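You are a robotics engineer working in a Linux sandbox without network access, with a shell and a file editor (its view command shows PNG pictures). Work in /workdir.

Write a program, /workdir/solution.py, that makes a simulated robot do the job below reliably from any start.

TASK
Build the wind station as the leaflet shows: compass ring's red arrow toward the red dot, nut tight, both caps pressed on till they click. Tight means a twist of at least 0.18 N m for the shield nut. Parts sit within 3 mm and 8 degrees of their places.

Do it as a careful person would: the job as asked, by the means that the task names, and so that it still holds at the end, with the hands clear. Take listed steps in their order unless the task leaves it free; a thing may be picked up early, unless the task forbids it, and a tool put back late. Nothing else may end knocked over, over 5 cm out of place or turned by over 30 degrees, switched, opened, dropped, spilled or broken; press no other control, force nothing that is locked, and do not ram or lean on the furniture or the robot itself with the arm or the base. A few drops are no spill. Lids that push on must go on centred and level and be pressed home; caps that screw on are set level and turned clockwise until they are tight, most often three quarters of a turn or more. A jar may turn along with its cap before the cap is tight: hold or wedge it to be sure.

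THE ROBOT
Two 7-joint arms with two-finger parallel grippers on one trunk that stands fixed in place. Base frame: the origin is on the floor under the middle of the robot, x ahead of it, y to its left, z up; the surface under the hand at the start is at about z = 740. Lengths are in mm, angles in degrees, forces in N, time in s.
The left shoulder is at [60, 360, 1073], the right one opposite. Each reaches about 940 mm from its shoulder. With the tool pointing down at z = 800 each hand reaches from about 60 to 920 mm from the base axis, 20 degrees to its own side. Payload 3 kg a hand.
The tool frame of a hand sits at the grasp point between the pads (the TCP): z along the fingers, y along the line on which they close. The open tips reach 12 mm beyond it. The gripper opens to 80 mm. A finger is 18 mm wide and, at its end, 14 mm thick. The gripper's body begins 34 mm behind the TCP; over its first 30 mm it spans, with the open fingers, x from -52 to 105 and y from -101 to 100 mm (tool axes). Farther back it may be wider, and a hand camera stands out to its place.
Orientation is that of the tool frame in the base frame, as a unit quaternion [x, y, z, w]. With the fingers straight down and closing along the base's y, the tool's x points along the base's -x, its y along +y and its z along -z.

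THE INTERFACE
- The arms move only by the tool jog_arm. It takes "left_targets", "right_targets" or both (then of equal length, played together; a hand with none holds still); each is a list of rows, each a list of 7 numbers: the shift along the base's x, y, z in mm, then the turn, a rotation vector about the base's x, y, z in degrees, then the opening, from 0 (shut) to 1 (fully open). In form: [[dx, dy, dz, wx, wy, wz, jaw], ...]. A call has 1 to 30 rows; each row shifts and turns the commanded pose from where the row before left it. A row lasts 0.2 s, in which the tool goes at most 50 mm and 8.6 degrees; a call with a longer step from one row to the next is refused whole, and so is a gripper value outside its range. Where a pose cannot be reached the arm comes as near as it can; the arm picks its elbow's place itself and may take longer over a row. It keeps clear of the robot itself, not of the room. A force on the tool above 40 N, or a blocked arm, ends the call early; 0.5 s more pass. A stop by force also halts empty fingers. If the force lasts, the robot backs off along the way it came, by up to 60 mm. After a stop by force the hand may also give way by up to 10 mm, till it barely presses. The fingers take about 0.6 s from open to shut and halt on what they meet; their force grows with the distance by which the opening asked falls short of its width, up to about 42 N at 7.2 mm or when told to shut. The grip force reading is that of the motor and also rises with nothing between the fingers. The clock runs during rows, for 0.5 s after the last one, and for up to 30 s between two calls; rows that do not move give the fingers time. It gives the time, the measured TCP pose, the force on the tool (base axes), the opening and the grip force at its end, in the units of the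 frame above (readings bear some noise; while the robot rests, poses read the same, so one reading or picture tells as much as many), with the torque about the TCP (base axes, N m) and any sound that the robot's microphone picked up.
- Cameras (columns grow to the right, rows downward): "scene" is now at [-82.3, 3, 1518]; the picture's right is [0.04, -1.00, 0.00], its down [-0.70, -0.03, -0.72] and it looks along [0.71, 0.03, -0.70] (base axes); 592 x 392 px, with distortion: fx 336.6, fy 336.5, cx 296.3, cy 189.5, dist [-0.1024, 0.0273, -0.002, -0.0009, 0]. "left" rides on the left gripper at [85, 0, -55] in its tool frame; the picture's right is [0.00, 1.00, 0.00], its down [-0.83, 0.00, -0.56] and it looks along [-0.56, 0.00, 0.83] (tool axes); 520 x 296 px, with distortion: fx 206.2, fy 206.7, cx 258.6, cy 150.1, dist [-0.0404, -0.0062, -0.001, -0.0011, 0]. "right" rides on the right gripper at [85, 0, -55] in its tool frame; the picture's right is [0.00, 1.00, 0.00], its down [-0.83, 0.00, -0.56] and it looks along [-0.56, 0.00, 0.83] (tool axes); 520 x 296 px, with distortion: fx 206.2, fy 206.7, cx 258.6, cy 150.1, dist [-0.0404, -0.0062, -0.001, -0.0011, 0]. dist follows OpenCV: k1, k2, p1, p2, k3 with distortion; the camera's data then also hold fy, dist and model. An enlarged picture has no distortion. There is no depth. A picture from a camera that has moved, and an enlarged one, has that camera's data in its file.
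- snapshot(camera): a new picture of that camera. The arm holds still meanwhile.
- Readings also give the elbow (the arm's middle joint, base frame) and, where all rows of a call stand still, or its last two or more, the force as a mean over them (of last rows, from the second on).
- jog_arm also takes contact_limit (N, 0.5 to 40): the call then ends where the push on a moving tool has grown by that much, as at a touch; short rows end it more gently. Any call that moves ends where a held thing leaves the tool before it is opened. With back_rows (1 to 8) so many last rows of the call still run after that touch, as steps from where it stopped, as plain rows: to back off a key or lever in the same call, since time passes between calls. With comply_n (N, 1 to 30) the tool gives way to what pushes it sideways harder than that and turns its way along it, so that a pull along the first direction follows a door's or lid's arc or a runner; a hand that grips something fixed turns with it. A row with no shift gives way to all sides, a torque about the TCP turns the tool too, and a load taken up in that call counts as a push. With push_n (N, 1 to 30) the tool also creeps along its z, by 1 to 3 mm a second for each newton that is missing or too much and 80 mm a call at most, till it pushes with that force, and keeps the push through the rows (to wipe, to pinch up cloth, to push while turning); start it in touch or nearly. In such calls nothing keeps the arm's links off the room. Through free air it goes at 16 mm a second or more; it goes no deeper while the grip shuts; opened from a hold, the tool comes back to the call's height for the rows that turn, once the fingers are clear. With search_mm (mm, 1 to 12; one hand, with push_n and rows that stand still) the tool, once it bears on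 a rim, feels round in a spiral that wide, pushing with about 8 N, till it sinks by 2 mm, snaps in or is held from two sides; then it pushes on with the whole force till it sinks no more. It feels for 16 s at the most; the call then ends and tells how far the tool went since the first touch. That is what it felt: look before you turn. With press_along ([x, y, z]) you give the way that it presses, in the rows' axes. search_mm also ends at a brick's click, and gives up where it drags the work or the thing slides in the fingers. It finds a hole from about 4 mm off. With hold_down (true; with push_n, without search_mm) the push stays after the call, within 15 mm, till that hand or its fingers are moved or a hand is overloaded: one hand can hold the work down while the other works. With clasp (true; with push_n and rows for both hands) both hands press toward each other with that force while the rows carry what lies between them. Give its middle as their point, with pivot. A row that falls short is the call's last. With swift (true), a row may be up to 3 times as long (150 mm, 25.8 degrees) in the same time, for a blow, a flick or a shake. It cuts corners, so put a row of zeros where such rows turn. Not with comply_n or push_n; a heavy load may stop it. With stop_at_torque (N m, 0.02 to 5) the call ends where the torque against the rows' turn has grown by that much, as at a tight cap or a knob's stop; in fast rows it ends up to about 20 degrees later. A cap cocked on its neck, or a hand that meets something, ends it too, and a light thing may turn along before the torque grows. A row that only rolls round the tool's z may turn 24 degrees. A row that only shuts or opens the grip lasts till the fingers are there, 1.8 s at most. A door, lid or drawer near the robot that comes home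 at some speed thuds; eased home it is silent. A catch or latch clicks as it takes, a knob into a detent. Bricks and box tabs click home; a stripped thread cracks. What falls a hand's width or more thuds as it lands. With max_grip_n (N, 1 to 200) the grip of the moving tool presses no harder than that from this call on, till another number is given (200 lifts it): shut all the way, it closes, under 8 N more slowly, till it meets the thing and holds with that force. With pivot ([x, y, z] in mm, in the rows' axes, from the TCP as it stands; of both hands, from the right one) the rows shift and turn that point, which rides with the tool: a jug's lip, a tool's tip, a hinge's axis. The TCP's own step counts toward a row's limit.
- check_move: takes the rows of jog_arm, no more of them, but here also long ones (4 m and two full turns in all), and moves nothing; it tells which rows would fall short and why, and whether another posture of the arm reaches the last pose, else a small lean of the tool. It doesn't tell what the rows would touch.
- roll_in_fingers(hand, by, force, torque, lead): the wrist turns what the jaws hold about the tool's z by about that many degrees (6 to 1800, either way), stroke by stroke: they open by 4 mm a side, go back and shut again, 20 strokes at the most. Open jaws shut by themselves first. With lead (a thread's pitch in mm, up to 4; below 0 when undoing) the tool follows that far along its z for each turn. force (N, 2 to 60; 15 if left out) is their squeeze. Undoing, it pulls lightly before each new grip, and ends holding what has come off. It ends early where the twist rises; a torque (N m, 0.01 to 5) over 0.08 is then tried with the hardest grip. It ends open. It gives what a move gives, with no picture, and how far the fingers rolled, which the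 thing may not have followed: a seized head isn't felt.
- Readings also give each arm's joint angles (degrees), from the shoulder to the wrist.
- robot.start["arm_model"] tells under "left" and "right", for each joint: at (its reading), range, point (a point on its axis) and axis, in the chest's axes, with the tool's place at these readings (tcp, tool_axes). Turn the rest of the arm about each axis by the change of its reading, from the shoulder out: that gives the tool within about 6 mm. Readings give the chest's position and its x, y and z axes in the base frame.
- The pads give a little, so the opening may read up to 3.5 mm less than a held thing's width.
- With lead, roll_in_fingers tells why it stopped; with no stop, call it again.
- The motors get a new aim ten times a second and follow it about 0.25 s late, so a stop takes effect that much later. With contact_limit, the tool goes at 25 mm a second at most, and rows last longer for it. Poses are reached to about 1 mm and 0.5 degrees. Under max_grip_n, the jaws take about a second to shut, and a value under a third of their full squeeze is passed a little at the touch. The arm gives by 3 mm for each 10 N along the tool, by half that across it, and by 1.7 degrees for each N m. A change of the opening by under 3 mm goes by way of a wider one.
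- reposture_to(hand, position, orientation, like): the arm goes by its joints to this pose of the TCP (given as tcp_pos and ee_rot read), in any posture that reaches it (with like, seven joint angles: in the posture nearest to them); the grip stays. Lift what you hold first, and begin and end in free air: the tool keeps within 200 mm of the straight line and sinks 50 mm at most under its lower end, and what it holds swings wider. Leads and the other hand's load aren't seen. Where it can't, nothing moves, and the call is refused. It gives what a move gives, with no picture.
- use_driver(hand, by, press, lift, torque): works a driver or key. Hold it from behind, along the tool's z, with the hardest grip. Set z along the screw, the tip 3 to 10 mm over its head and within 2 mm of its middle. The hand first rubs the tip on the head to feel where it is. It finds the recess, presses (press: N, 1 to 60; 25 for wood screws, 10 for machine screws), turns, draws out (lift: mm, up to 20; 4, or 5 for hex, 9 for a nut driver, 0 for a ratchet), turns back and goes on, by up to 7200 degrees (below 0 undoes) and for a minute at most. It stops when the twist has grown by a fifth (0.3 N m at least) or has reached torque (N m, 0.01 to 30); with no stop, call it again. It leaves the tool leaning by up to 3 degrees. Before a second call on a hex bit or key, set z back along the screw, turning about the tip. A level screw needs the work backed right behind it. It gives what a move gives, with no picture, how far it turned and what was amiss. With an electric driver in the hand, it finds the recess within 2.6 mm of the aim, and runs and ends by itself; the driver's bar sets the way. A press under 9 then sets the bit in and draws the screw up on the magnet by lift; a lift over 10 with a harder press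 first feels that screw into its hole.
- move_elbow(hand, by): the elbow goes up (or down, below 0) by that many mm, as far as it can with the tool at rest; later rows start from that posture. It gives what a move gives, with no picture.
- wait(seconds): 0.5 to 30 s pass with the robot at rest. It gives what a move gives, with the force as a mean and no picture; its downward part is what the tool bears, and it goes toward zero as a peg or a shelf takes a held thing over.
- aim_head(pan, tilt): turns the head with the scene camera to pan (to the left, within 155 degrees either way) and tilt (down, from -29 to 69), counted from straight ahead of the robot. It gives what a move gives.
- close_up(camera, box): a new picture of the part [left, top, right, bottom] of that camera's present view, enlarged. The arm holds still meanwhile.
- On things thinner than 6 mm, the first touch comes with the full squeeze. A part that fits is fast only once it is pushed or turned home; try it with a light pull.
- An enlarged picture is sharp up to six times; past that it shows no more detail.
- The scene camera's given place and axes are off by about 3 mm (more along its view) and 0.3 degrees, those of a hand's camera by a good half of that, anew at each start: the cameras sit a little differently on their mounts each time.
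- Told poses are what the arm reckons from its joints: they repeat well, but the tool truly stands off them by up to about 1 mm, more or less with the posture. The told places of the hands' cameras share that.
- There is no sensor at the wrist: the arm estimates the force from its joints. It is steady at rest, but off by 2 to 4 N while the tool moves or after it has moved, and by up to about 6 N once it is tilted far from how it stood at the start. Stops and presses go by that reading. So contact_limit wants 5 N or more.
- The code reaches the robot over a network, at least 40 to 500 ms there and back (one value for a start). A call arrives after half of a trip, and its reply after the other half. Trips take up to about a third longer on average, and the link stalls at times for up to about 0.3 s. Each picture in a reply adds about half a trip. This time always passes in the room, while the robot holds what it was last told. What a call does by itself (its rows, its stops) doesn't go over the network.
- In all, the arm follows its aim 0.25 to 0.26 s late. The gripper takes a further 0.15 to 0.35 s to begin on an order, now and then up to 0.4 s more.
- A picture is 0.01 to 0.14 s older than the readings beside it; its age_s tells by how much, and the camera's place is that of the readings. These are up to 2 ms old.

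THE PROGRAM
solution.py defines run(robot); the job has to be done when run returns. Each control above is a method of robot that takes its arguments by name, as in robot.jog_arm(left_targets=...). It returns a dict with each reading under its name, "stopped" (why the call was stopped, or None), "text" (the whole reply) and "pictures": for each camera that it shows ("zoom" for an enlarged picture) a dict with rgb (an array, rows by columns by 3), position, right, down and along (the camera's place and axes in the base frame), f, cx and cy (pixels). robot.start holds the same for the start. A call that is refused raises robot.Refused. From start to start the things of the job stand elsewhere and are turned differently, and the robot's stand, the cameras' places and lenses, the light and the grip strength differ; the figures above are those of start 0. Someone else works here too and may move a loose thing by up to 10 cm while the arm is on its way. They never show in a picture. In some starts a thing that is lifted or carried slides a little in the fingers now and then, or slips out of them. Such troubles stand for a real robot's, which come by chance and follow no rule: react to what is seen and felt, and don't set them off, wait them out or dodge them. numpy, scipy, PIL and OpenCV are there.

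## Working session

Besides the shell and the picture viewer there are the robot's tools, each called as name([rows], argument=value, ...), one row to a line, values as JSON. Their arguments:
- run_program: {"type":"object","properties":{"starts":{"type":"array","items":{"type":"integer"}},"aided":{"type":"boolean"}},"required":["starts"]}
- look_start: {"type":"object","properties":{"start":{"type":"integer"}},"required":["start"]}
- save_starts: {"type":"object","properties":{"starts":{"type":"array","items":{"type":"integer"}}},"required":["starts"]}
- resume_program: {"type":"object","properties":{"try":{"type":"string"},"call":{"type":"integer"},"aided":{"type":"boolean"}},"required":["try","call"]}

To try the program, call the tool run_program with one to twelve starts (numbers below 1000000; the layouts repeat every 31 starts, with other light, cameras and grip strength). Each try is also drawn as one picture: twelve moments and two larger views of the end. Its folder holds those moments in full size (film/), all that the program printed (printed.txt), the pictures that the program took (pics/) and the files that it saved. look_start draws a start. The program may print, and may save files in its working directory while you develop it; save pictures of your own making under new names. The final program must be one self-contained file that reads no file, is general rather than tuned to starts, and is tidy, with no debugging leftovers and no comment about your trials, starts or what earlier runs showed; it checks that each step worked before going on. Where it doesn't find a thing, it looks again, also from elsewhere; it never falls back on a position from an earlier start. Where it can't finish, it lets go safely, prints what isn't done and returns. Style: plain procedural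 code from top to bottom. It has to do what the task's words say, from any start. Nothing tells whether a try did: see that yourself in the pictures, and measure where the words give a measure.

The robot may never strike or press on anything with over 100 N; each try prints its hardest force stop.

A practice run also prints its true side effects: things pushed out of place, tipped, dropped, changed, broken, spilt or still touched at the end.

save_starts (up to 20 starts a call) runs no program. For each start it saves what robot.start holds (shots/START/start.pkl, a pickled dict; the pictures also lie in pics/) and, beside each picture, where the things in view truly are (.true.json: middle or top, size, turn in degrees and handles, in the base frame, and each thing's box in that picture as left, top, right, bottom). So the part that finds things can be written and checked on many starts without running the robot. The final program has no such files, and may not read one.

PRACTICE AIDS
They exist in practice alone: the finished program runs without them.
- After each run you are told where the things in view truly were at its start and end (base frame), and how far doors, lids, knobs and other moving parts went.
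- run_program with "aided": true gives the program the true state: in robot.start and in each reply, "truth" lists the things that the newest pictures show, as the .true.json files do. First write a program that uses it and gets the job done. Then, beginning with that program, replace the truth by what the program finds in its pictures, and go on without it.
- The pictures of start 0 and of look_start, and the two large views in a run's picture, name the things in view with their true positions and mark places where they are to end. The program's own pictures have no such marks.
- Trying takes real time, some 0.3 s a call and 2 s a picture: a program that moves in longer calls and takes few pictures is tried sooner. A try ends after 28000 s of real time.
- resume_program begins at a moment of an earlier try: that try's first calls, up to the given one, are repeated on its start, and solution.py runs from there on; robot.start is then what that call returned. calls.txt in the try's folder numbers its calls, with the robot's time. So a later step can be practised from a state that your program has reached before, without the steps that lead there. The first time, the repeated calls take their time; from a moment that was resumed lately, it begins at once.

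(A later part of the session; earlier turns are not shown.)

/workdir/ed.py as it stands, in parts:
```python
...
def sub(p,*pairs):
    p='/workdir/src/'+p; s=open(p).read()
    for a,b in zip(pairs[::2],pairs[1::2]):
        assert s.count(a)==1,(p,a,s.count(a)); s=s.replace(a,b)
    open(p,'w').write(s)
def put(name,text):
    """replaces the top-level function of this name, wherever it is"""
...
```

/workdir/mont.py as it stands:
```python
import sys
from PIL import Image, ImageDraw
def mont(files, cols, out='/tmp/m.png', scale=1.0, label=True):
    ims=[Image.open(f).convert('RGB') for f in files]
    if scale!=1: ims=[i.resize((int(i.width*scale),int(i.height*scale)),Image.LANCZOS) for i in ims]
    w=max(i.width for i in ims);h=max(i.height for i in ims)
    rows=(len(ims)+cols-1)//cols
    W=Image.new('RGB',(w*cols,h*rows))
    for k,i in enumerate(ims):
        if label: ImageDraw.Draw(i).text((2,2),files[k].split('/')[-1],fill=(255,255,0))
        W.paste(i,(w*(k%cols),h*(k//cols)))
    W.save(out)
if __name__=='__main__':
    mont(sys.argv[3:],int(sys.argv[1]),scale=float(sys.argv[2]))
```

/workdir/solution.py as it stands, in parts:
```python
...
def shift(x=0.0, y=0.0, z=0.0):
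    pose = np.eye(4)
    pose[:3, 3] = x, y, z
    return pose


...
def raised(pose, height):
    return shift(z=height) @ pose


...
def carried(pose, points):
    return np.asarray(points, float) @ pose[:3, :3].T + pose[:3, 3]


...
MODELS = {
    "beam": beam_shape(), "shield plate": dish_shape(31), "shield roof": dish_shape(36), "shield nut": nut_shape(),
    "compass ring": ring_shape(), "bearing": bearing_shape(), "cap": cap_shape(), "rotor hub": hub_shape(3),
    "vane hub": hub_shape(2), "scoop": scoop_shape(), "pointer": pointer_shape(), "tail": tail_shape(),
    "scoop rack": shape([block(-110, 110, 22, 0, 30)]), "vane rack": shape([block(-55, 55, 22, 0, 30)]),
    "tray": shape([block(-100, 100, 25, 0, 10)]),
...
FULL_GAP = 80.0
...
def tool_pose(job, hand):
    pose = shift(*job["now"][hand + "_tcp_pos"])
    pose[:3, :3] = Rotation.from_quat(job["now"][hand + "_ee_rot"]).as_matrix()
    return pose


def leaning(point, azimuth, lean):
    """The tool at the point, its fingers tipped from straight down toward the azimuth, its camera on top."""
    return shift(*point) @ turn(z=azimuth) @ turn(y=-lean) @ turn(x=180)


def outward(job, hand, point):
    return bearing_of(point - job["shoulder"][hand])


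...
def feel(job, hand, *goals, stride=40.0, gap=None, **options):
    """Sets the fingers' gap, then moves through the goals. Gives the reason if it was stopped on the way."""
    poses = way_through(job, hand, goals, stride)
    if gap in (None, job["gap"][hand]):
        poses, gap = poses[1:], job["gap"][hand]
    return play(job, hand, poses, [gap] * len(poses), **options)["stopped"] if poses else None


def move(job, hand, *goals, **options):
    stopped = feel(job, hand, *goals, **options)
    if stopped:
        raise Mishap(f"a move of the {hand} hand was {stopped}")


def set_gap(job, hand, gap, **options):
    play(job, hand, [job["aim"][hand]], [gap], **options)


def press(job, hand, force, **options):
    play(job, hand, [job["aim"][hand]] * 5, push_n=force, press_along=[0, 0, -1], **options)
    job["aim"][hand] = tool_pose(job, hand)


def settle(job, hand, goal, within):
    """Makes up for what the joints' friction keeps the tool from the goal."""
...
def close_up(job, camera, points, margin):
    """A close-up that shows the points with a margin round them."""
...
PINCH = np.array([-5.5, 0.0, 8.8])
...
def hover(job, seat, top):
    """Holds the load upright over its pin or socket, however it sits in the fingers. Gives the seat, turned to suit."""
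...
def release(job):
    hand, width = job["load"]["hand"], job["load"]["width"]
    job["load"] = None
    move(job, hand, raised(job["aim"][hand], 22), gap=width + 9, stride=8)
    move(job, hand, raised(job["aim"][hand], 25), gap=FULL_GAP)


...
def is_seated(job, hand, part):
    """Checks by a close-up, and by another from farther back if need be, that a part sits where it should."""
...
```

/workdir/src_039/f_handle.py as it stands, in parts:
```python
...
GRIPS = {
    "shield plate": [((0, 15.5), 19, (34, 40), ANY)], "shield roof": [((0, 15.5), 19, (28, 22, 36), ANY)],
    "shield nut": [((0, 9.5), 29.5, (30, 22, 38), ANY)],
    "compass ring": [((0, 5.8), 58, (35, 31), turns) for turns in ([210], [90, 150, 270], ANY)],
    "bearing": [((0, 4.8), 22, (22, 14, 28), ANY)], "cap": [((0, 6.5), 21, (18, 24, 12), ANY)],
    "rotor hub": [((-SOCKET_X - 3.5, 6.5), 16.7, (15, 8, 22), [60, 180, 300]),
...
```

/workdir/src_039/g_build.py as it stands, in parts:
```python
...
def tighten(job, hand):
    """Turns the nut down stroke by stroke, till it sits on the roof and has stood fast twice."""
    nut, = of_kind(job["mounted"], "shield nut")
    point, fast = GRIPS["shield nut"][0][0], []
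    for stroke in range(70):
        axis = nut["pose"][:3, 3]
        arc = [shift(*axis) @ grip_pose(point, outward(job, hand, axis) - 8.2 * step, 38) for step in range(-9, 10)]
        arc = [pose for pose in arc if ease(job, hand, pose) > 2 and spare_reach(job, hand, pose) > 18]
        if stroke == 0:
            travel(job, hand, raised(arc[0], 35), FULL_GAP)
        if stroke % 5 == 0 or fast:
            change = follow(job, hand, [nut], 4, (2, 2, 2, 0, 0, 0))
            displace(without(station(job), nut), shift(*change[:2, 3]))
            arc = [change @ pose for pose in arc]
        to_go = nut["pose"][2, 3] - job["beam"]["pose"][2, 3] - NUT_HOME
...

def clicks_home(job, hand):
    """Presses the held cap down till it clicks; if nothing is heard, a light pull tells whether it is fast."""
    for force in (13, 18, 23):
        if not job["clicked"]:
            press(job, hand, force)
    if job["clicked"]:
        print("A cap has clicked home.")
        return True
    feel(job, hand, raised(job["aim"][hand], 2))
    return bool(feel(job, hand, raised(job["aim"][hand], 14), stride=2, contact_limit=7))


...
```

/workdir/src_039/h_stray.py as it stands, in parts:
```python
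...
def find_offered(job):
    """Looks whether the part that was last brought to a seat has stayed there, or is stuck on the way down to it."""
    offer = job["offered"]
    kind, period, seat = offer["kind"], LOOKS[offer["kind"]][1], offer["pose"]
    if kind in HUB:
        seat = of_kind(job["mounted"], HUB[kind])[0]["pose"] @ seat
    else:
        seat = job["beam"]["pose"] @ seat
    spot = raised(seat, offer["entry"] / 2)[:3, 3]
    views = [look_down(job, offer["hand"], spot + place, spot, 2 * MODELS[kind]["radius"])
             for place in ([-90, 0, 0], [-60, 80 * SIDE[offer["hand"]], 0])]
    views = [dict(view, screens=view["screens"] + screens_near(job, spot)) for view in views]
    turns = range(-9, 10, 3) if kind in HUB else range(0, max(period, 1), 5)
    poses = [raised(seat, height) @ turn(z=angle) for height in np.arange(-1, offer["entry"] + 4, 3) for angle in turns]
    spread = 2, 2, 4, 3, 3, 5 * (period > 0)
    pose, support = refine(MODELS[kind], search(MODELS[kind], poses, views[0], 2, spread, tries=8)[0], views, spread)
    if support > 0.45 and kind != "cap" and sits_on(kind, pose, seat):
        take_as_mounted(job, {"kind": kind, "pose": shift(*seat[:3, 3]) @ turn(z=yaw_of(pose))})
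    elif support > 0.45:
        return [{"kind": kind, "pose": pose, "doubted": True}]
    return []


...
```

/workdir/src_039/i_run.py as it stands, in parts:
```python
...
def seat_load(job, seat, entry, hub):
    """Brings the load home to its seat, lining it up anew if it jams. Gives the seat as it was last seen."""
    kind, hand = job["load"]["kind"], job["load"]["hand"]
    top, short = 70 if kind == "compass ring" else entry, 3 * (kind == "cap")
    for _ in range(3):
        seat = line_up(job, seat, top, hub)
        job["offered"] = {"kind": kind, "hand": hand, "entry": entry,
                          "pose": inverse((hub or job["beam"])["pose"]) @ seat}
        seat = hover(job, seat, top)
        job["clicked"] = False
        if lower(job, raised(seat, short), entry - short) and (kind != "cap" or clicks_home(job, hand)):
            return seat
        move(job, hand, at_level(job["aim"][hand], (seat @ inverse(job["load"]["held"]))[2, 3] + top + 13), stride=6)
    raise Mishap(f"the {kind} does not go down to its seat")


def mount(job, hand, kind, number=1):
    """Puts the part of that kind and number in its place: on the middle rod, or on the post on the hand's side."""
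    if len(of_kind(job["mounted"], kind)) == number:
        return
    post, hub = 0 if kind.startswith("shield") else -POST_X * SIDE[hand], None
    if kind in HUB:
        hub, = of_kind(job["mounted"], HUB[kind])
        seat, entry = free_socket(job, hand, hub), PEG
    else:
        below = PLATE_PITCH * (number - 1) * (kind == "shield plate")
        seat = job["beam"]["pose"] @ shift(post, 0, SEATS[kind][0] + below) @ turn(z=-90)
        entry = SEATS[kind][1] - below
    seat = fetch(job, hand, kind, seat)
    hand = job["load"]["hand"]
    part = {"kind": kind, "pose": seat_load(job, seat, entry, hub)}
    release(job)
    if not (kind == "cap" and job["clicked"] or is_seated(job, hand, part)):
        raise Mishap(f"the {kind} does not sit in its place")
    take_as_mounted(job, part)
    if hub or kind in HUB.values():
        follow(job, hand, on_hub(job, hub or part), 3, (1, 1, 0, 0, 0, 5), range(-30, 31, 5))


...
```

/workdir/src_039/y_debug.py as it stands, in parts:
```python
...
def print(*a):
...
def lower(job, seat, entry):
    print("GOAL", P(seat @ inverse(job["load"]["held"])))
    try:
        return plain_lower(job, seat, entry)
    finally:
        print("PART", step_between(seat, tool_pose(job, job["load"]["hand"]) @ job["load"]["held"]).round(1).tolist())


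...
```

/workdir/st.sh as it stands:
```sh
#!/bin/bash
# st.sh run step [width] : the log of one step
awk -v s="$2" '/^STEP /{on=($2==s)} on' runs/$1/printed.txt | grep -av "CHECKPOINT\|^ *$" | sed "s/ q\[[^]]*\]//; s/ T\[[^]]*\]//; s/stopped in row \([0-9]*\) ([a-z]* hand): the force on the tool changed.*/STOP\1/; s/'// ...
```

```bash
cd /workdir && for r in 034_start194 034_start193 034_start188 036_start45 036_start48 033_start155 033_start159; do echo $r $(./st.sh $r 9 170 | grep -E "FIT.*nut|max_grip_n: 28" | sed 's/FIT.*d=\[\([-0-9.]*\),\([-0-9.]*\),\([-0-9.]*\),.*/(\1,\2,\3)/; s/.*max_grip.*/s/' | uniq -c | awk '{ if ($2=="s") printf "s%d ", $1; else printf "%s ", $2}'); done; ./st.sh 034_start194 9 130 | sed -n '1,24p'; ./st.sh 034_start194 9 130 | tail -50
```

```text
034_start194 (-0.1,0.3,-0.6) (-0.0,0.8,0.0) (-1.0,-1.2,-1.6) (-0.8,-1.2,-0.3) (-1.2,-1.6,-0.8) (-1.4,-1.5,-0.9) (-1.6,-1.0,-1.2) (-1.7,-0.7,-1.0) s10 (-0.0,-0.4,0.9) s11 (-0.5,0.0,-0.1)
034_start193 (0.1,-0.3,-0.2) (-0.8,0.3,-1.7) (-0.6,-0.5,-1.3) (-0.6,-1.2,-0.9) (-1.0,-1.5,-0.9) (-0.9,-1.4,-1.1) (-1.7,-1.3,-1.1) s20 (-0.4,-0.6,-0.1) s10 (0.1,-0.0,0.3)
034_start188 (0.1,0.8,-0.0) (-0.9,-2.0,-1.7) (-0.2,-0.5,-0.9) (-0.4,-0.8,-1.0) (-0.6,-1.1,-1.0) (-0.5,-1.4,-1.2) (-0.7,-0.9,-0.9) s20 (-0.1,-0.5,0.0) s10 (0.2,-0.1,-0.2)
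036_start45 (0.2,0.1,-1.1) (-0.2,-0.8,-1.3) (0.0,-1.0,-1.6) (0.2,-0.1,-0.8) (0.0,-0.6,-1.0) (-0.2,-1.1,-0.8) s50 (-0.1,-1.9,-0.9) s10 (0.7,-0.1,0.1) s10 (0.3,-0.4,-0.3)
036_start48 (-0.1,0.2,-0.3) (0.0,-0.3,-1.9) (-0.0,-0.2,-0.9) (-0.1,-0.4,-0.8) (-0.4,-0.9,-1.3) (-0.2,-0.8,-0.6) (0.1,-0.8,-1.0) s10 (-0.1,0.1,-0.0) s10 (0.2,-0.2,-0.1)
033_start155 (-0.2,0.2,-0.4) (-0.3,-0.9,-1.3) (0.0,-0.4,-1.1) (-0.1,-0.1,-0.9) (-0.2,-0.6,-1.2) (0.0,-0.8,-1.2) (-0.4,-1.0,-1.0) s10 (-0.2,-0.3,0.3) s10 (0.0,0.1,-0.1)
033_start159 (0.3,0.1,0.1) (-0.1,-0.9,-2.2) (0.2,-0.9,-1.4) (0.0,-0.8,-0.7) (0.1,-1.6,-1.4) (-0.3,-1.5,-0.8) s50 (0.6,-1.3,-0.7) s10 (0.2,-0.5,-0.1) s10 (-0.6,-0.0,0.3)
STEP 9 tighten [right]
187.8 r [830.8,-31.1,904.7] F[0.3,1.3,2.6] w79.5 g0  
FIT 39 shield nut 0.69 [830.61 -29.97 848.64 | y15.0 p0.0 r0.0] d=[-0.1,0.3,-0.6,0.0,0.0,0.0] none
190.4 r [830.0,-30.7,868.8] F[-0.4,0.6,1.7] w37.6 g0  
193.4 r [829.8,-29.3,870.4] F[-3.7,0.1,3.2] w27.8 g43  
196.9 r [830.0,-31.1,868.8] F[0.5,-0.3,1.5] w37.9 g0  
200.0 r [829.9,-29.2,870.4] F[-3.1,-0.6,2.2] w27.8 g43  
203.6 r [830.1,-30.9,869.3] F[-0.1,-0.7,1.5] w37.9 g0  
206.7 r [829.9,-29.3,870.2] F[-1.7,2.5,0.6] w27.8 g43  
209.9 r [830.2,-31.4,868.5] F[0.9,-0.3,1.4] w37.9 g0  
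212.9 r [829.7,-29.1,870.0] F[-3.9,-0.3,1.2] w27.8 g43  
216.4 r [829.8,-30.5,868.6] F[-0.1,0.7,0.0] w37.9 g0  
219.4 r [829.7,-29.1,870.2] F[-3.8,1.4,2.3] w27.8 g43  
FIT 40 shield nut 0.66 [830.57 -29.20 848.69 | y15.0 p0.0 r0.0] d=[-0.0,0.8,0.0,0.0,0.0,0.0] none
223.3 r [830.0,-30.1,869.1] F[0.9,1.4,1.6] w37.9 g0  
226.2 r [830.0,-29.4,870.6] F[-1.6,0.2,0.9] w27.8 g43  
229.6 r [829.5,-29.3,866.0] F[-1.1,0.3,2.2] w37.8 g0  
230.7 r [829.5,-29.4,868.4] F[-0.1,0.8,1.4] w37.8 g0  
233.5 r [830.4,-30.1,869.9] F[-0.7,-1.2,1.3] w27.7 g43  
237.1 r [828.9,-28.1,868.0] F[-1.0,0.0,1.4] w37.8 g0  
238.1 r [829.3,-29.3,867.9] F[-0.2,0.2,1.0] w37.8 g0  
240.9 r [830.0,-30.3,869.1] F[-4.6,-2.2,0.1] w27.7 g43  
244.9 r [829.8,-30.0,868.7] F[0.7,0.3,2.0] w37.8 g0  
247.9 r [830.5,-31.0,870.1] F[-0.6,-1.6,3.0] w27.7 g43  
FIT 45 shield nut 0.71 [824.58 -35.68 843.89 | y15.0 p0.0 r0.0] d=[-1.6,-1.0,-1.2,0.0,0.0,0.0] none
423.5 r [823.6,-33.4,862.7] F[-0.1,0.0,0.7] w37.8 g0  
424.6 r [823.9,-35.8,863.0] F[1.1,0.8,1.5] w37.8 g0  
427.6 r [823.8,-35.8,864.4] F[2.1,0.6,-0.8] w27.8 g43  
430.8 r [823.8,-37.0,863.3] F[-0.1,1.3,1.4] w37.9 g0  
433.9 r [823.7,-36.3,864.6] F[-0.8,-0.3,0.4] w27.7 g43  
437.4 r [823.4,-36.5,863.4] F[0.7,-1.0,1.5] w37.8 g0  
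440.5 r [824.1,-36.3,865.0] F[-1.8,-3.1,2.2] w27.8 g43  
444.3 r [822.8,-35.0,862.2] F[-0.2,-0.1,1.5] w37.9 g0  
445.3 r [824.2,-36.0,863.2] F[1.2,0.1,1.7] w37.9 g0  
448.6 r [824.3,-37.3,865.3] F[-5.1,-4.4,1.8] w27.8 g42  
452.2 r [823.3,-34.3,862.4] F[-0.9,1.9,1.0] w37.8 g0  
453.2 r [823.8,-36.2,863.4] F[0.3,1.7,0.2] w37.8 g0  
456.2 r [824.3,-37.9,865.5] F[-3.0,-6.3,2.5] w27.8 g43  
FIT 46 shield nut 0.65 [822.87 -36.36 842.94 | y15.0 p0.0 r0.0] d=[-1.7,-0.7,-1.0,0.0,0.0,0.0] none
460.9 r [821.7,-34.1,860.9] F[-0.3,-0.5,2.1] w37.8 g0  
461.9 r [822.0,-37.0,861.7] F[1.2,-0.8,2.1] w37.8 g0  
462.9 r [822.0,-36.8,863.0] F[1.1,0.3,2.7] w37.8 g0  
464.4 r [822.7,-38.3,862.9] F[-0.9,-1.6,2.9] w28.0 g25 {max_grip_n: 28} 
465.2 r [823.2,-37.9,863.0] F[4.2,0.0,2.1] w28.6 g28 {max_grip_n: 28} 
466.5 r [823.8,-37.6,863.4] F[6.3,0.7,0.3] w29.1 g24 {max_grip_n: 28} 
467.4 r [822.1,-38.0,863.8] F[5.0,-2.4,1.7] w29.0 g24 {max_grip_n: 28} 
468.8 r [821.1,-38.1,863.7] F[3.1,-2.4,4.7] w28.2 g24 {max_grip_n: 28} 
469.7 r [821.7,-37.5,863.9] F[5.6,-3.1,1.7] w28.5 g26 {max_grip_n: 28} 
471.0 r [820.4,-36.9,863.9] F[-0.7,-2.2,2.3] w29.1 g25 {max_grip_n: 28} 
471.8 r [820.2,-36.4,863.7] F[-2.9,-2.9,2.4] w29.1 g26 {max_grip_n: 28} 
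472.7 r [819.5,-35.7,863.5] F[-0.4,1.3,3.3] w28.5 g22 {max_grip_n: 28} 
474.0 r [820.8,-35.8,863.5] F[-8.8,-3.1,3.2] w28.0 g24 {max_grip_n: 28} 
FIT 47 shield nut 0.68 [822.84 -36.76 843.81 | y15.0 p0.0 r0.0] d=[-0.0,-0.4,0.9,0.0,0.0,0.0] none
478.4 r [822.5,-37.4,862.1] F[0.0,0.2,1.9] w38.1 g0  
479.4 r [821.9,-37.2,862.9] F[1.0,1.3,0.7] w38.1 g0  
480.9 r [822.4,-38.1,862.9] F[2.2,-1.1,2.1] w28.0 g25 {max_grip_n: 28} 
481.7 r [823.2,-37.8,863.4] F[3.3,-1.4,0.9] w28.6 g28 {max_grip_n: 28} 
483.2 r [823.5,-36.9,864.4] F[5.2,-0.7,0.2] w29.1 g25 {max_grip_n: 28} 
484.0 r [823.9,-37.3,864.9] F[6.1,0.7,0.0] w29.0 g24 {max_grip_n: 28} 
485.6 r [822.2,-37.8,865.2] F[7.9,-1.4,3.3] w28.2 g25 {max_grip_n: 28} 
486.5 r [822.1,-37.7,864.8] F[5.1,-2.3,0.4] w28.5 g26 {max_grip_n: 28} 
487.9 r [820.2,-37.2,864.8] F[2.1,-3.4,1.5] w29.0 g25 {max_grip_n: 28} 
488.7 r [821.2,-36.7,864.7] F[-1.9,-4.5,4.9] w29.1 g26 {max_grip_n: 28} 
489.6 r [821.7,-36.7,864.2] F[-4.4,-5.2,4.2] w28.6 g24 {max_grip_n: 28} 
491.4 r [821.3,-36.5,864.0] F[-6.3,-3.9,4.8] w28.0 g24 {max_grip_n: 28} 
492.2 r [821.8,-36.7,863.7] F[-3.2,-5.5,2.8] w29.0 g28 {max_grip_n: 28} 
FIT 48 shield nut 0.63 [822.39 -36.75 843.72 | y15.0 p0.0 r0.0] d=[-0.5,0.0,-0.1,0.0,0.0,0.0] none
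495.5 r [820.9,-34.3,896.7] F[-0.5,0.3,-2.7] w37.8 g0 {max_grip_n: 200} 
498.7 r [748.2,-171.2,904.9] F[0.9,1.7,0.5] w80.0 g0  
500.6 r [747.7,-36.8,905.3] F[0.7,0.3,0.8] w80.0 g0  
FIT 49 beam 0.86 [822.35 -38.31 740.24 | y-89.6 p0.0 r0.0] d=[-0.0,-1.6,0.0,0.0,0.0,0.4] none
FIT 50 beam 0.80 [822.65 -38.25 740.05 | y-89.6 p0.0 r0.0] d=[0.3,0.1,-0.2,0.0,0.0,-0.0] none
FIT 51 beam 0.80 [822.65 -38.25 740.05 | y-89.6 p0.0 r0.0] d=[0.3,0.1,-0.2,0.0,0.0,-0.0] none
502.2 r wai [747.8,-37.1,905.1] F[0.5,0.5,0.5] w80.0 g0 {seconds: 0.5} 
```

```bash
cd /workdir && cat > /tmp/p.py <<'EOF'
import sys; sys.path.insert(0,'/workdir')
from ed import *
sub('g_build.py',
'''    """Turns the nut down stroke by stroke, till it sits on the roof and has stood fast twice."""
''','''    """Turns the nut down stroke by stroke, till it sits on the roof and has stood fast twice.

    The strokes are set a little toward where the nut first stood, which keeps the loose base in its place.
    """
''',
'''    point, fast = GRIPS["shield nut"][0][0], []
''','''    point, home, fast = GRIPS["shield nut"][0][0], nut["pose"], []
''',
'''        axis = nut["pose"][:3, 3]
        arc = [shift''','''        axis = nut["pose"][:3, 3] + np.clip((home - nut["pose"])[:3, 3] * [1.6, 1.6, 0], -1.8, 1.8)
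        arc = [shift''')
EOF
python3 /tmp/p.py && python3 build.py final && python3 lint.py
```

```text
1963 lines
unused globals: ['run']
```

run_program(starts=[194,193,9032,523])

```text
start 194: the program ran to its end; ended at 1200 s after 594 calls; force stops 0; side effects: none; picture: runs/041_start194/film.png
truly, at the start (base frame, mm): spindle bearing middle [621.0, 38.0, 753.0], turned -86.0 degrees; spindle bearing middle [624.0, -12.0, 753.0], turned -86.0 degrees; rotor hub middle [631.0, 122.0, 752.0], turned -99.0 degrees; wind scoop middle [771.0, 311.0, 775.0], turned 102.0 degrees; wind scoop middle [845.0, 327.0, 775.0], turned 102.0 degrees; wind scoop middle [918.0, 343.0, 775.0], turned 102.0 degrees; compass ring middle [622.0, -198.0, 745.0], turned -39.0 degrees; vane hub middle [623.0, -300.0, 752.0], turned -99.0 degrees; vane tail middle [867.0, -387.0, 785.0], turned -67.0 degrees; vane pointer middle [808.0, -400.0, 768.0], turned -67.0 degrees; shield plate middle [732.0, 101.0, 751.0], turned -79.0 degrees; shield plate middle [717.0, -28.0, 751.0], turned -110.0 degrees; shield plate middle [708.0, -128.0, 751.0], turned -92.0 degrees; shield roof middle [724.0, -253.0, 751.0], turned -101.0 degrees; spindle cap middle [627.0, -62.0, 758.0], turned -86.0 degrees; spindle cap middle [630.0, -112.0, 758.0], turned -86.0 degrees
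truly, at the end (base frame, mm): spindle bearing middle [820.0, 108.0, 809.0], turned -67.0 degrees; spindle bearing middle [821.0, -162.0, 809.0], turned -30.0 degrees; rotor hub middle [824.0, 110.0, 825.0], turned 29.0 degrees; wind scoop middle [872.0, 130.0, 836.0], turned 29.0 degrees; wind scoop middle [774.0, 142.0, 836.0], turned 149.0 degrees; wind scoop middle [812.0, 51.0, 836.0], turned -91.0 degrees; compass ring middle [821.0, -161.0, 783.0], turned 90.0 degrees; vane hub middle [821.0, -162.0, 825.0], turned -90.0 degrees; vane tail middle [822.0, -220.0, 846.0], turned -90.0 degrees; vane pointer middle [821.0, -115.0, 829.0], turned 90.0 degrees; shield plate middle [820.0, -26.0, 812.0], turned -94.0 degrees; shield plate middle [820.0, -26.0, 794.0], turned -107.0 degrees; shield plate middle [820.0, -26.0, 776.0], turned -92.0 degrees; shield roof middle [820.0, -26.0, 830.0], turned -85.0 degrees; spindle cap middle [820.0, 108.0, 846.0], turned -71.0 degrees; spindle cap middle [821.0, -162.0, 846.0], turned -41.0 degrees
The nut is tight: it stands fast under 0.48 N m.
A cap has clicked home.
A cap has clicked home.
The wind station is built.

start 193: the program ran to its end; ended at 1565 s after 804 calls; force stops 0; side effects: none; picture: runs/041_start193/film.png
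truly, at the start (base frame, mm): spindle bearing middle [645.0, 46.0, 753.0], turned -96.0 degrees; spindle bearing middle [640.0, -4.0, 753.0], turned -96.0 degrees; rotor hub middle [666.0, 172.0, 752.0], turned -94.0 degrees; wind scoop middle [793.0, 305.0, 775.0], turned 118.0 degrees; wind scoop middle [859.0, 340.0, 775.0], turned 118.0 degrees; wind scoop middle [926.0, 375.0, 775.0], turned 118.0 degrees; compass ring middle [628.0, -197.0, 745.0], turned -66.0 degrees; vane hub middle [623.0, -286.0, 752.0], turned -59.0 degrees; vane tail middle [895.0, -319.0, 785.0], turned -92.0 degrees; vane pointer middle [836.0, -304.0, 768.0], turned -92.0 degrees; shield plate middle [727.0, 91.0, 751.0], turned -96.0 degrees; shield plate middle [728.0, -20.0, 751.0], turned -93.0 degrees; shield plate middle [721.0, -162.0, 751.0], turned -94.0 degrees; shield roof middle [746.0, -285.0, 751.0], turned -90.0 degrees; spindle cap middle [635.0, -53.0, 758.0], turned -96.0 degrees; spindle cap middle [630.0, -103.0, 758.0], turned -96.0 degrees
truly, at the end (base frame, mm): spindle bearing middle [820.0, 105.0, 809.0], turned -76.0 degrees; spindle bearing middle [820.0, -166.0, 809.0], turned -43.0 degrees; rotor hub middle [824.0, 107.0, 825.0], turned 32.0 degrees; wind scoop middle [871.0, 129.0, 836.0], turned 32.0 degrees; wind scoop middle [773.0, 137.0, 836.0], turned 152.0 degrees; wind scoop middle [815.0, 48.0, 836.0], turned -88.0 degrees; compass ring middle [820.0, -165.0, 783.0], turned 90.0 degrees; vane hub middle [821.0, -166.0, 825.0], turned -89.0 degrees; vane tail middle [822.0, -224.0, 846.0], turned -89.0 degrees; vane pointer middle [820.0, -119.0, 829.0], turned 91.0 degrees; shield plate middle [820.0, -30.0, 812.0], turned -111.0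 degrees; shield plate middle [820.0, -30.0, 794.0], turned -85.0 degrees; shield plate middle [820.0, -30.0, 776.0], turned -93.0 degrees; shield roof middle [820.0, -30.0, 830.0], turned -75.0 degrees; spindle cap middle [820.0, 105.0, 846.0], turned -80.0 degrees; spindle cap middle [820.0, -165.0, 846.0], turned -81.0 degrees
Trouble with the second plate: the fingers missed the shield plate
Trouble with tightening the nut: the shield nut is not where it was
The nut is tight: it stands fast under 0.59 N m.
A cap has clicked home.
A cap has clicked home.
The wind station is built.

start 9032: the program ran to its end; ended at 998 s after 481 calls; force stops 0; side effects: none; picture: runs/041_start9032/film.png
truly, at the start (base frame, mm): spindle bearing middle [618.0, 85.0, 753.0], turned -89.0 degrees; spindle bearing middle [619.0, 35.0, 753.0], turned -89.0 degrees; rotor hub middle [671.0, 155.0, 752.0], turned -91.0 degrees; wind scoop middle [675.0, 268.0, 775.0], turned 101.0 degrees; wind scoop middle [749.0, 283.0, 775.0], turned 101.0 degrees; wind scoop middle [822.0, 297.0, 775.0], turned 101.0 degrees; compass ring middle [616.0, -174.0, 745.0], turned -63.0 degrees; vane hub middle [665.0, -280.0, 752.0], turned -75.0 degrees; vane tail middle [843.0, -402.0, 785.0], turned -69.0 degrees; vane pointer middle [783.0, -413.0, 768.0], turned -69.0 degrees; shield plate middle [716.0, 66.0, 751.0], turned -96.0 degrees; shield plate middle [723.0, -23.0, 751.0], turned -87.0 degrees; shield plate middle [727.0, -132.0, 751.0], turned -107.0 degrees; shield roof middle [765.0, -258.0, 751.0], turned -87.0 degrees; spindle cap middle [620.0, -15.0, 758.0], turned -89.0 degrees; spindle cap middle [622.0, -65.0, 758.0], turned -89.0 degrees
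truly, at the end (base frame, mm): spindle bearing middle [829.0, 104.0, 809.0], turned -94.0 degrees; spindle bearing middle [830.0, -166.0, 809.0], turned -120.0 degrees; rotor hub middle [829.0, 99.0, 825.0], turned -91.0 degrees; wind scoop middle [882.0, 126.0, 836.0], turned 29.0 degrees; wind scoop middle [822.0, 47.0, 836.0], turned -91.0 degrees; wind scoop middle [784.0, 139.0, 836.0], turned 149.0 degrees; compass ring middle [830.0, -166.0, 783.0], turned 90.0 degrees; vane hub middle [830.0, -166.0, 825.0], turned -89.0 degrees; vane tail middle [832.0, -224.0, 846.0], turned -89.0 degrees; vane pointer middle [830.0, -120.0, 829.0], turned 91.0 degrees; shield plate middle [830.0, -31.0, 812.0], turned -111.0 degrees; shield plate middle [830.0, -31.0, 794.0], turned -87.0 degrees; shield plate middle [830.0, -31.0, 776.0], turned -102.0 degrees; shield roof middle [830.0, -31.0, 830.0], turned -64.0 degrees; spindle cap middle [829.0, 104.0, 846.0], turned -74.0 degrees; spindle cap middle [830.0, -166.0, 848.0], turned -56.0 degrees
The nut is tight: it stands fast under 0.69 N m.
A cap has clicked home.
The wind station is built.

start 523: the program ran to its end; ended at 1174 s after 621 calls; force stops 0; side effects: none; picture: runs/041_start523/film.png
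truly, at the start (base frame, mm): spindle bearing middle [645.0, 64.0, 753.0], turned -103.0 degrees; spindle bearing middle [634.0, 15.0, 753.0], turned -103.0 degrees; rotor hub middle [719.0, 144.0, 752.0], turned -86.0 degrees; wind scoop middle [699.0, 280.0, 775.0], turned 114.0 degrees; wind scoop middle [768.0, 311.0, 775.0], turned 114.0 degrees; wind scoop middle [836.0, 342.0, 775.0], turned 114.0 degrees; compass ring middle [639.0, -194.0, 745.0], turned -57.0 degrees; vane hub middle [641.0, -290.0, 752.0], turned -95.0 degrees; vane tail middle [890.0, -295.0, 785.0], turned -67.0 degrees; vane pointer middle [830.0, -307.0, 768.0], turned -67.0 degrees; shield plate middle [724.0, 50.0, 751.0], turned -97.0 degrees; shield plate middle [729.0, -39.0, 751.0], turned -91.0 degrees; shield plate middle [730.0, -147.0, 751.0], turned -91.0 degrees; shield roof middle [736.0, -262.0, 751.0], turned -88.0 degrees; spindle cap middle [623.0, -33.0, 758.0], turned -103.0 degrees; spindle cap middle [612.0, -82.0, 758.0], turned -103.0 degrees
truly, at the end (base frame, mm): spindle bearing middle [828.0, 105.0, 809.0], turned -102.0 degrees; spindle bearing middle [828.0, -165.0, 809.0], turned -139.0 degrees; rotor hub middle [824.0, 107.0, 825.0], turned 148.0 degrees; wind scoop middle [881.0, 126.0, 836.0], turned 28.0 degrees; wind scoop middle [783.0, 140.0, 836.0], turned 148.0 degrees; wind scoop middle [820.0, 48.0, 836.0], turned -92.0 degrees; compass ring middle [828.0, -165.0, 783.0], turned 90.0 degrees; vane hub middle [828.0, -165.0, 825.0], turned -91.0 degrees; vane tail middle [828.0, -224.0, 846.0], turned -91.0 degrees; vane pointer middle [829.0, -119.0, 829.0], turned 89.0 degrees; shield plate middle [829.0, -30.0, 812.0], turned -112.0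 degrees; shield plate middle [828.0, -30.0, 794.0], turned -91.0 degrees; shield plate middle [828.0, -30.0, 776.0], turned -91.0 degrees; shield roof middle [829.0, -30.0, 830.0], turned -73.0 degrees; spindle cap middle [829.0, 105.0, 846.0], turned -88.0 degrees; spindle cap middle [828.0, -165.0, 846.0], turned -118.0 degrees
The nut is tight: it stands fast under 0.60 N m.
A cap has clicked home.
A cap has clicked home.
The wind station is built.
```

```bash
cd /workdir && ls runs/041_start9032 | head; head -5 runs/041_start9032/calls.txt | cut -c1-300; grep -n "push_n" runs/041_start9032/calls.txt | cut -c1-200; wc -l runs/041_start9032/calls.txt; for r in 036_start43 036_start48; do ./st.sh $r 15 190 | tail -12; done
```

```text
calls.txt
film
film.png
pics
printed.txt
solution.py
1 5.4 s jog_arm
2 5.5 s close_up
3 10.9 s jog_arm
4 10.9 s close_up
5 14.2 s jog_arm
481 runs/041_start9032/calls.txt
GOAL [831.81 -166.57 855.94 | y14.5 p-18.2 r-179.7]
634.5 r [832.1,-165.9,865.3] F[-0.5,-0.8,-1.1] w20.0 g37 {cl9} 
635.5 r [832.1,-165.9,865.2] F[-0.7,-0.9,-1.2] w20.0 g37  
636.5 r [831.8,-166.9,865.2] F[-0.9,-1.0,-1.0] w20.0 g37  
638.5 r [831.7,-166.9,856.1] F[-1.1,-1.1,-0.5] w20.0 g37 {cl8} 
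PART [-0.2,-0.4,0.2,-0.2,0.1,0.1]
640.0 r [831.3,-166.8,854.2] F[-6.3,-2.8,12.3] w20.0 g38 {push_n: 13,press_along: [0,0,-1]} 
>> heard: snap
A cap has clicked home.
642.0 r [831.1,-166.8,867.8] F[-0.2,-0.6,-0.3] w30.2 g0  
644.2 r [831.2,-166.7,893.3] F[-0.9,-0.5,-0.2] w79.8 g0  
645.3 r wai [831.2,-166.7,893.2] F[-0.8,-0.7,-0.6] w79.8 g0 {seconds: 0.5} 
FIT 100 cap 0.87 [-8.57 0.00 15.38 | y-15.7 p-17.7 r-175.2] d=[-1.3,-0.1,0.3,0.1,-0.4,0.0] none
FIT 101 cap 0.87 [-8.55 0.00 15.37 | y-15.7 p-17.7 r-175.2] d=[-1.3,-0.1,0.3,0.1,-0.3,0.0] none
GOAL [831.86 -167.32 857.23 | y15.0 p-18.2 r-179.9]
702.1 r [831.9,-167.5,866.3] F[1.8,0.2,-1.0] w19.7 g34 {cl9} 
704.4 r [831.5,-167.8,857.3] F[2.2,0.9,-1.1] w19.7 g34 {cl8} 
PART [-0.4,-0.4,0.1,0.4,0.2,-0.2]
706.4 r [831.1,-167.7,854.7] F[-9.1,-1.6,13.6] w19.7 g34 {push_n: 13,press_along: [0,0,-1]} 
>> heard: snap
A cap has clicked home.
708.6 r [832.0,-167.6,868.0] F[1.2,0.6,-0.8] w29.7 g0  
711.0 r [831.7,-167.4,892.7] F[0.3,0.5,-1.2] w79.9 g0  
712.4 r wai [831.6,-167.7,892.9] F[0.4,0.8,-0.9] w79.9 g0 {seconds: 0.5} 
```

```bash
cd /workdir && sed -n '300,372p' runs/041_start9032/calls.txt | sed 's/ s / /; s/jog_arm/j/; s/close_up/C/' | tr '\n' ';'; echo; grep -hE "push_n: ?(13|18|23)|'push_n': (13|18|23)" runs/03[346]_*/printed.txt | grep -oE "push_n'?: [0-9]+" | sort | uniq -c; grep -h -A1 -E "'push_n': (13|18|23)" runs/03[346]_*/printed.txt | grep -c snap
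```

```text
300 633.7 j;301 634.7 j;302 635.9 j;303 637.5 j;304 641.1 j;305 641.1 C;306 643.2 j;307 643.2 C;308 645.5 j;309 646.5 j;310 647.5 j;311 649.5 j;312 655.7 j;313 657.7 j;314 659.7 j;315 659.8 C;316 660.7 C;317 663.7 j;318 663.8 C;319 667.7 j;320 668.9 j;321 670.5 j;322 673.0 j;323 673.1 C;324 675.5 j;325 675.6 C;326 677.0 j;327 677.0 C;328 678.7 j;329 680.7 j;330 681.8 j;331 683.4 j;332 685.0 j;333 686.6 j;334 687.5 j;335 689.5 j;336 691.5 j;337 693.3 j;338 693.4 C;339 698.2 j;340 699.9 reposture_to;341 704.1 j;342 704.2 C;343 708.1 j;344 709.3 j;345 710.8 j;346 713.2 j;347 713.3 C;348 715.7 j;349 715.7 C;350 717.4 j;351 718.4 j;352 719.4 j;353 720.3 j;354 722.3 j;355 723.9 j;356 725.9 j;357 727.7 j;358 733.6 j;359 735.8 j;360 739.0 j;361 741.2 j;362 741.3 C;363 744.8 j;364 744.9 C;365 748.9 j;366 750.0 j;367 751.6 j;368 756.5 j;369 756.6 C;370 759.0 j;371 759.0 C;372 760.8 j;
     72 push_n': 13
      4 push_n': 18
72
```

```bash
cd /workdir && P=runs/041_start9032/pics; python3 mont.py 2 1 $P/318_zoom.png $P/325_zoom.png $P/327_zoom.png $P/338_zoom.png; cp solution.py solution_041.py; for f in $(grep -lE "'push_n': 18" runs/03[346]_*/printed.txt); do echo $f; grep -B2 -A1 "'push_n': 18" $f | cut -c1-135; done
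```

```text
runs/033_start164/printed.txt
PART [-0.1, -0.0, 0.8, 0.1, 0.4, -0.3]
  644.5 r jog [829.0, -170.1, 856.3] F[-3.5, -2.1, 12.2] T[0.05, -0.24, 0.28] w20.0 g41 q[-5, 54, 24, 78, -31, 36, -164] {'push_n': 13,
  646.3 r jog [828.3, -170.2, 855.2] F[-9.3, -2.0, 18.6] T[-0.07, -0.04, 0.3] w20.0 g41 q[-4, 54, 24, 78, -31, 36, -164] {'push_n': 18,
        >> heard: snap
runs/034_start195/printed.txt
PART [0.1, 0.1, -1.3, 0.0, 0.1, 0.0]
  837.0 r jog [832.6, -166.0, 855.6] F[-6.9, -1.7, 11.8] T[0.13, -0.09, 0.04] w20.3 g25 q[9, 52, 6, 78, -7, 33, -177] {'push_n': 13, 'p
  838.8 r jog [831.9, -166.0, 854.8] F[-13.0, -3.1, 17.7] T[0.13, 0.04, 0.11] w20.3 g25 q[9, 52, 6, 78, -7, 32, -177] {'push_n': 18, 'p
        >> heard: snap
runs/036_start50/printed.txt
PART [-0.3, 0.1, -0.2, -0.1, 0.2, 0.4]
  612.1 l jog [833.7, 103.1, 856.1] F[-1.8, 0.5, 12.0] T[0.11, 0.46, 0.08] w20.0 g29 q[9, 57, 14, 70, -18, 37, -167] {'push_n': 13, 'pr
  613.7 l jog [833.1, 103.3, 855.0] F[-8.5, 3.2, 18.0] T[0.06, 0.49, -0.03] w20.0 g30 q[9, 57, 14, 70, -18, 37, -167] {'push_n': 18, 'p
        >> heard: snap
runs/036_start51/printed.txt
PART [-0.5, -0.1, 0.9, 0.1, 0.3, -0.3]
  646.0 l jog [831.5, 100.8, 854.7] F[-3.6, 2.9, 11.7] T[0.09, 0.35, -0.1] w19.8 g38 q[10, 57, 13, 70, -18, 37, -168] {'push_n': 13, 'p
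  647.7 l jog [831.0, 101.0, 854.0] F[-8.4, 6.1, 17.3] T[-0.02, 0.31, -0.05] w19.8 g38 q[10, 57, 13, 70, -18, 37, -168] {'push_n': 18, 
        >> heard: snapTraceback (most recent call last):
  File "/workdir/mont.py", line 14, in <module>
    mont(sys.argv[3:],int(sys.argv[1]),scale=float(sys.argv[2]))
    ~~~~^^^^^^^^^^^^^^^^^^^^^^^^^^^^^^^^^^^^^^^^^^^^^^^^^^^^^^^^
  File "/workdir/mont.py", line 4, in mont
    ims=[Image.open(f).convert('RGB') for f in files]
         ~~~~~~~~~~^^^
    fp = builtins.open(filename, "rb")
FileNotFoundError: [Errno 2] No such file or directory: 'runs/041_start9032/pics/318_zoom.png'
```

View /tmp/m.png

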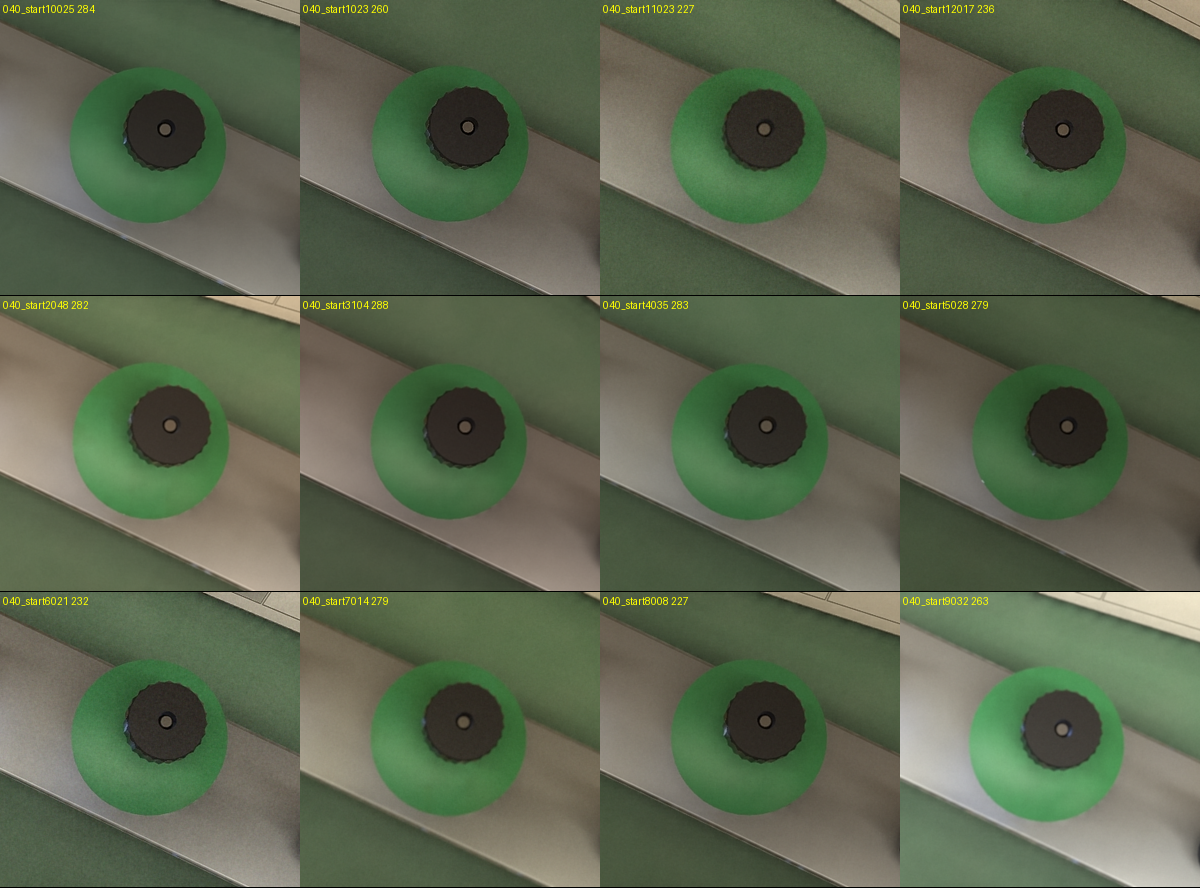

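```bash
cd /workdir && cat > probe.py <<'EOF'


def show(job, tag):
    n = job["now"]
    print(tag, n["right_tcp_pos"], n["right_force"], n["right_wrist_torque"], n["right_width"], n["right_grip_force"], job["clicked"], n["stopped"])


def run(robot):
    job = {"robot": robot, "now": dict(robot.start), "clicked": False, "aim": {}, "gap": {"right": 0}, "shoulder": {"right": np.array([60., -360, 1073])}}
    hand = "right"
    job["aim"][hand] = tool_pose(job, hand)
    show(job, "start")
    robot.close_up(camera=hand, box=[200, 90, 320, 170])
    for force in (13, 18, 23):
        press(job, hand, force)
        show(job, force)
    robot.close_up(camera=hand, box=[200, 90, 320, 170])
    feel(job, hand, raised(job["aim"][hand], 2))
    show(job, "up2")
    feel(job, hand, raised(job["aim"][hand], 14), stride=2, contact_limit=7)
    show(job, "pull")
    robot.close_up(camera=hand, box=[200, 90, 320, 170])
EOF
cat solution_041.py probe.py > solution.py; ls runs/041_start9032/pics | grep png | tr '\n' ' ' | sed 's/_zoom.png//g' | cut -c250-520
```

```text
291 293 300 303 308 310 319 321 327 329 339 340 344 350 352 360 361 364 369 371 373 384 389 394 396 410 412 417 419 426 427 434 436 441 443 448 449 456 458 463 465 470 471 475 480 482 487 488 493 499 501 506 508 510 516 517 524 530 
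```

resume_program(try="041_start9032", call=330)

```text
start 9032: the program ran to its end; ended at 690 s after 8 calls; force stops 0; side effects: wind cap1 is still touched; picture: runs/042_start9032/film.png
truly, at the start (base frame, mm): spindle bearing middle [618.0, 85.0, 753.0], turned -89.0 degrees; spindle bearing middle [619.0, 35.0, 753.0], turned -89.0 degrees; rotor hub middle [671.0, 155.0, 752.0], turned -91.0 degrees; wind scoop middle [675.0, 268.0, 775.0], turned 101.0 degrees; wind scoop middle [749.0, 283.0, 775.0], turned 101.0 degrees; wind scoop middle [822.0, 297.0, 775.0], turned 101.0 degrees; compass ring middle [616.0, -174.0, 745.0], turned -63.0 degrees; vane hub middle [665.0, -280.0, 752.0], turned -75.0 degrees; vane tail middle [843.0, -402.0, 785.0], turned -69.0 degrees; vane pointer middle [783.0, -413.0, 768.0], turned -69.0 degrees; shield plate middle [716.0, 66.0, 751.0], turned -96.0 degrees; shield plate middle [723.0, -23.0, 751.0], turned -87.0 degrees; shield plate middle [727.0, -132.0, 751.0], turned -107.0 degrees; shield roof middle [765.0, -258.0, 751.0], turned -87.0 degrees; spindle cap middle [620.0, -15.0, 758.0], turned -89.0 degrees; spindle cap middle [622.0, -65.0, 758.0], turned -89.0 degrees
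truly, at the end (base frame, mm): spindle bearing middle [829.0, 104.0, 809.0], turned -89.0 degrees; spindle bearing middle [830.0, -166.0, 809.0], turned -128.0 degrees; rotor hub middle [825.0, 105.0, 825.0], turned 165.0 degrees; wind scoop middle [675.0, 268.0, 775.0], turned 101.0 degrees; wind scoop middle [749.0, 283.0, 775.0], turned 101.0 degrees; wind scoop middle [822.0, 297.0, 775.0], turned 101.0 degrees; compass ring middle [830.0, -166.0, 783.0], turned 90.0 degrees; vane hub middle [830.0, -166.0, 825.0], turned 14.0 degrees; vane tail middle [843.0, -402.0, 785.0], turned -69.0 degrees; vane pointer middle [783.0, -413.0, 768.0], turned -69.0 degrees; shield plate middle [830.0, -31.0, 812.0], turned -111.0 degrees; shield plate middle [830.0, -31.0, 794.0], turned -87.0 degrees; shield plate middle [830.0, -31.0, 776.0], turned -102.0 degrees; shield roof middle [830.0, -31.0, 830.0], turned -64.0 degrees; spindle cap middle [621.0, -15.0, 758.0], turned -89.0 degrees; spindle cap middle [831.0, -166.0, 849.0], turned -54.0 degrees
start [839.4, -162.8, 859.0] [2.6, 0.8, 7.9] [0.09, 0.13, -0.03] 20.3 19.8 False None
13 [837.8, -162.9, 854.6] [-4.0, -0.8, 11.8] [0.17, 0.03, -0.08] 20.3 19.3 False None
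18 [838.9, -162.9, 850.6] [-3.2, -0.6, 13.5] [0.04, -0.03, -0.11] 20.3 20.3 False None
23 [838.9, -162.7, 840.6] [-2.2, -0.9, 12.8] [-0.13, 0.04, 0.06] 19.9 20.3 False None
up2 [838.9, -162.7, 840.7] [-0.1, 0.2, 9.4] [0.01, 0.0, 0.13] 19.9 20.5 False None
pull [838.6, -162.6, 843.0] [1.3, 0.8, -0.2] [-0.15, -0.16, -0.13] 19.9 20.3 False stopped in row 8 (right hand): the force on the tool changed by as much as was asked; the commanded pose now lies on the row's line, as far along as the tool got
```

```bash
cd /workdir && cp src_039/g_build.py src/g_build.py && cat > /tmp/p.py <<'EOF'
import sys; sys.path.insert(0,'/workdir')
from ed import *
put('clicks_home','''
def clicks_home(job, hand, cap):
    """Presses on the cap's top with the shut fingertips. Tells whether it has clicked."""
    top = carried(cap["pose"], [0, 0, MODELS["cap"]["high"][2]])
    tool = leaning(top, outward(job, hand, top), 18) @ shift(*-PINCH)
    for force in (18, 25, 32):
        if not job["clicked"]:
            move(job, hand, raised(tool, 13), gap=0, stride=8)
            settle(job, hand, raised(tool, 13), 0.9)
            feel(job, hand, tool, stride=2, contact_limit=6)
            press(job, hand, force)
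            move(job, hand, raised(tool, 35), stride=8)
    set_gap(job, hand, FULL_GAP)
    print("A cap has clicked home." if job["clicked"] else "A cap has not clicked.")
    return job["clicked"]
''')
sub('i_run.py',
'''        seat = hover(job, seat, top)
        job["clicked"] = False
        if lower(job, raised(seat, short), entry - short) and (kind != "cap" or clicks_home(job, hand)):
''','''        job["clicked"] = False
        seat = hover(job, seat, top)
        if lower(job, raised(seat, short), entry - short):
''',
'''    if not (kind == "cap" and job["clicked"] or is_seated(job, hand, part)):
''','''    if not (clicks_home(job, hand, part) if kind == "cap" else is_seated(job, hand, part)):
''')
sub('h_stray.py','if support > 0.45 and kind != "cap" and sits_on','if support > 0.45 and (kind != "cap" or job["clicked"]) and sits_on')
EOF
python3 /tmp/p.py && python3 build.py final && python3 lint.py && grep -n "clicks_home" src/y_debug.py e*.py; cat > probe.py <<'EOF'


plain_call = call
def call(job, control, **a):
    r = plain_call(job, control, **a)
    n = job["now"]
    print(n["right_tcp_pos"], n["right_force"], n["right_width"], n["right_grip_force"], r.get("heard"), str(n["stopped"])[:18], a.get("push_n"))
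    return r


def run(robot):
    job = {"robot": robot, "now": dict(robot.start), "clicked": False, "aim": {}, "gap": {"right": 0}, "shoulder": {"right": np.array([60., -360, 1073])}}
    hand = "right"
    job["aim"][hand] = tool_pose(job, hand)
    job["load"] = {"hand": hand, "width": 21}
    release(job)
    clicks_home(job, hand, {"pose": shift(830.5, -166, 838)})
EOF
cat probe.py >> solution.py
```

```text
1964 lines
unused globals: ['run']
```

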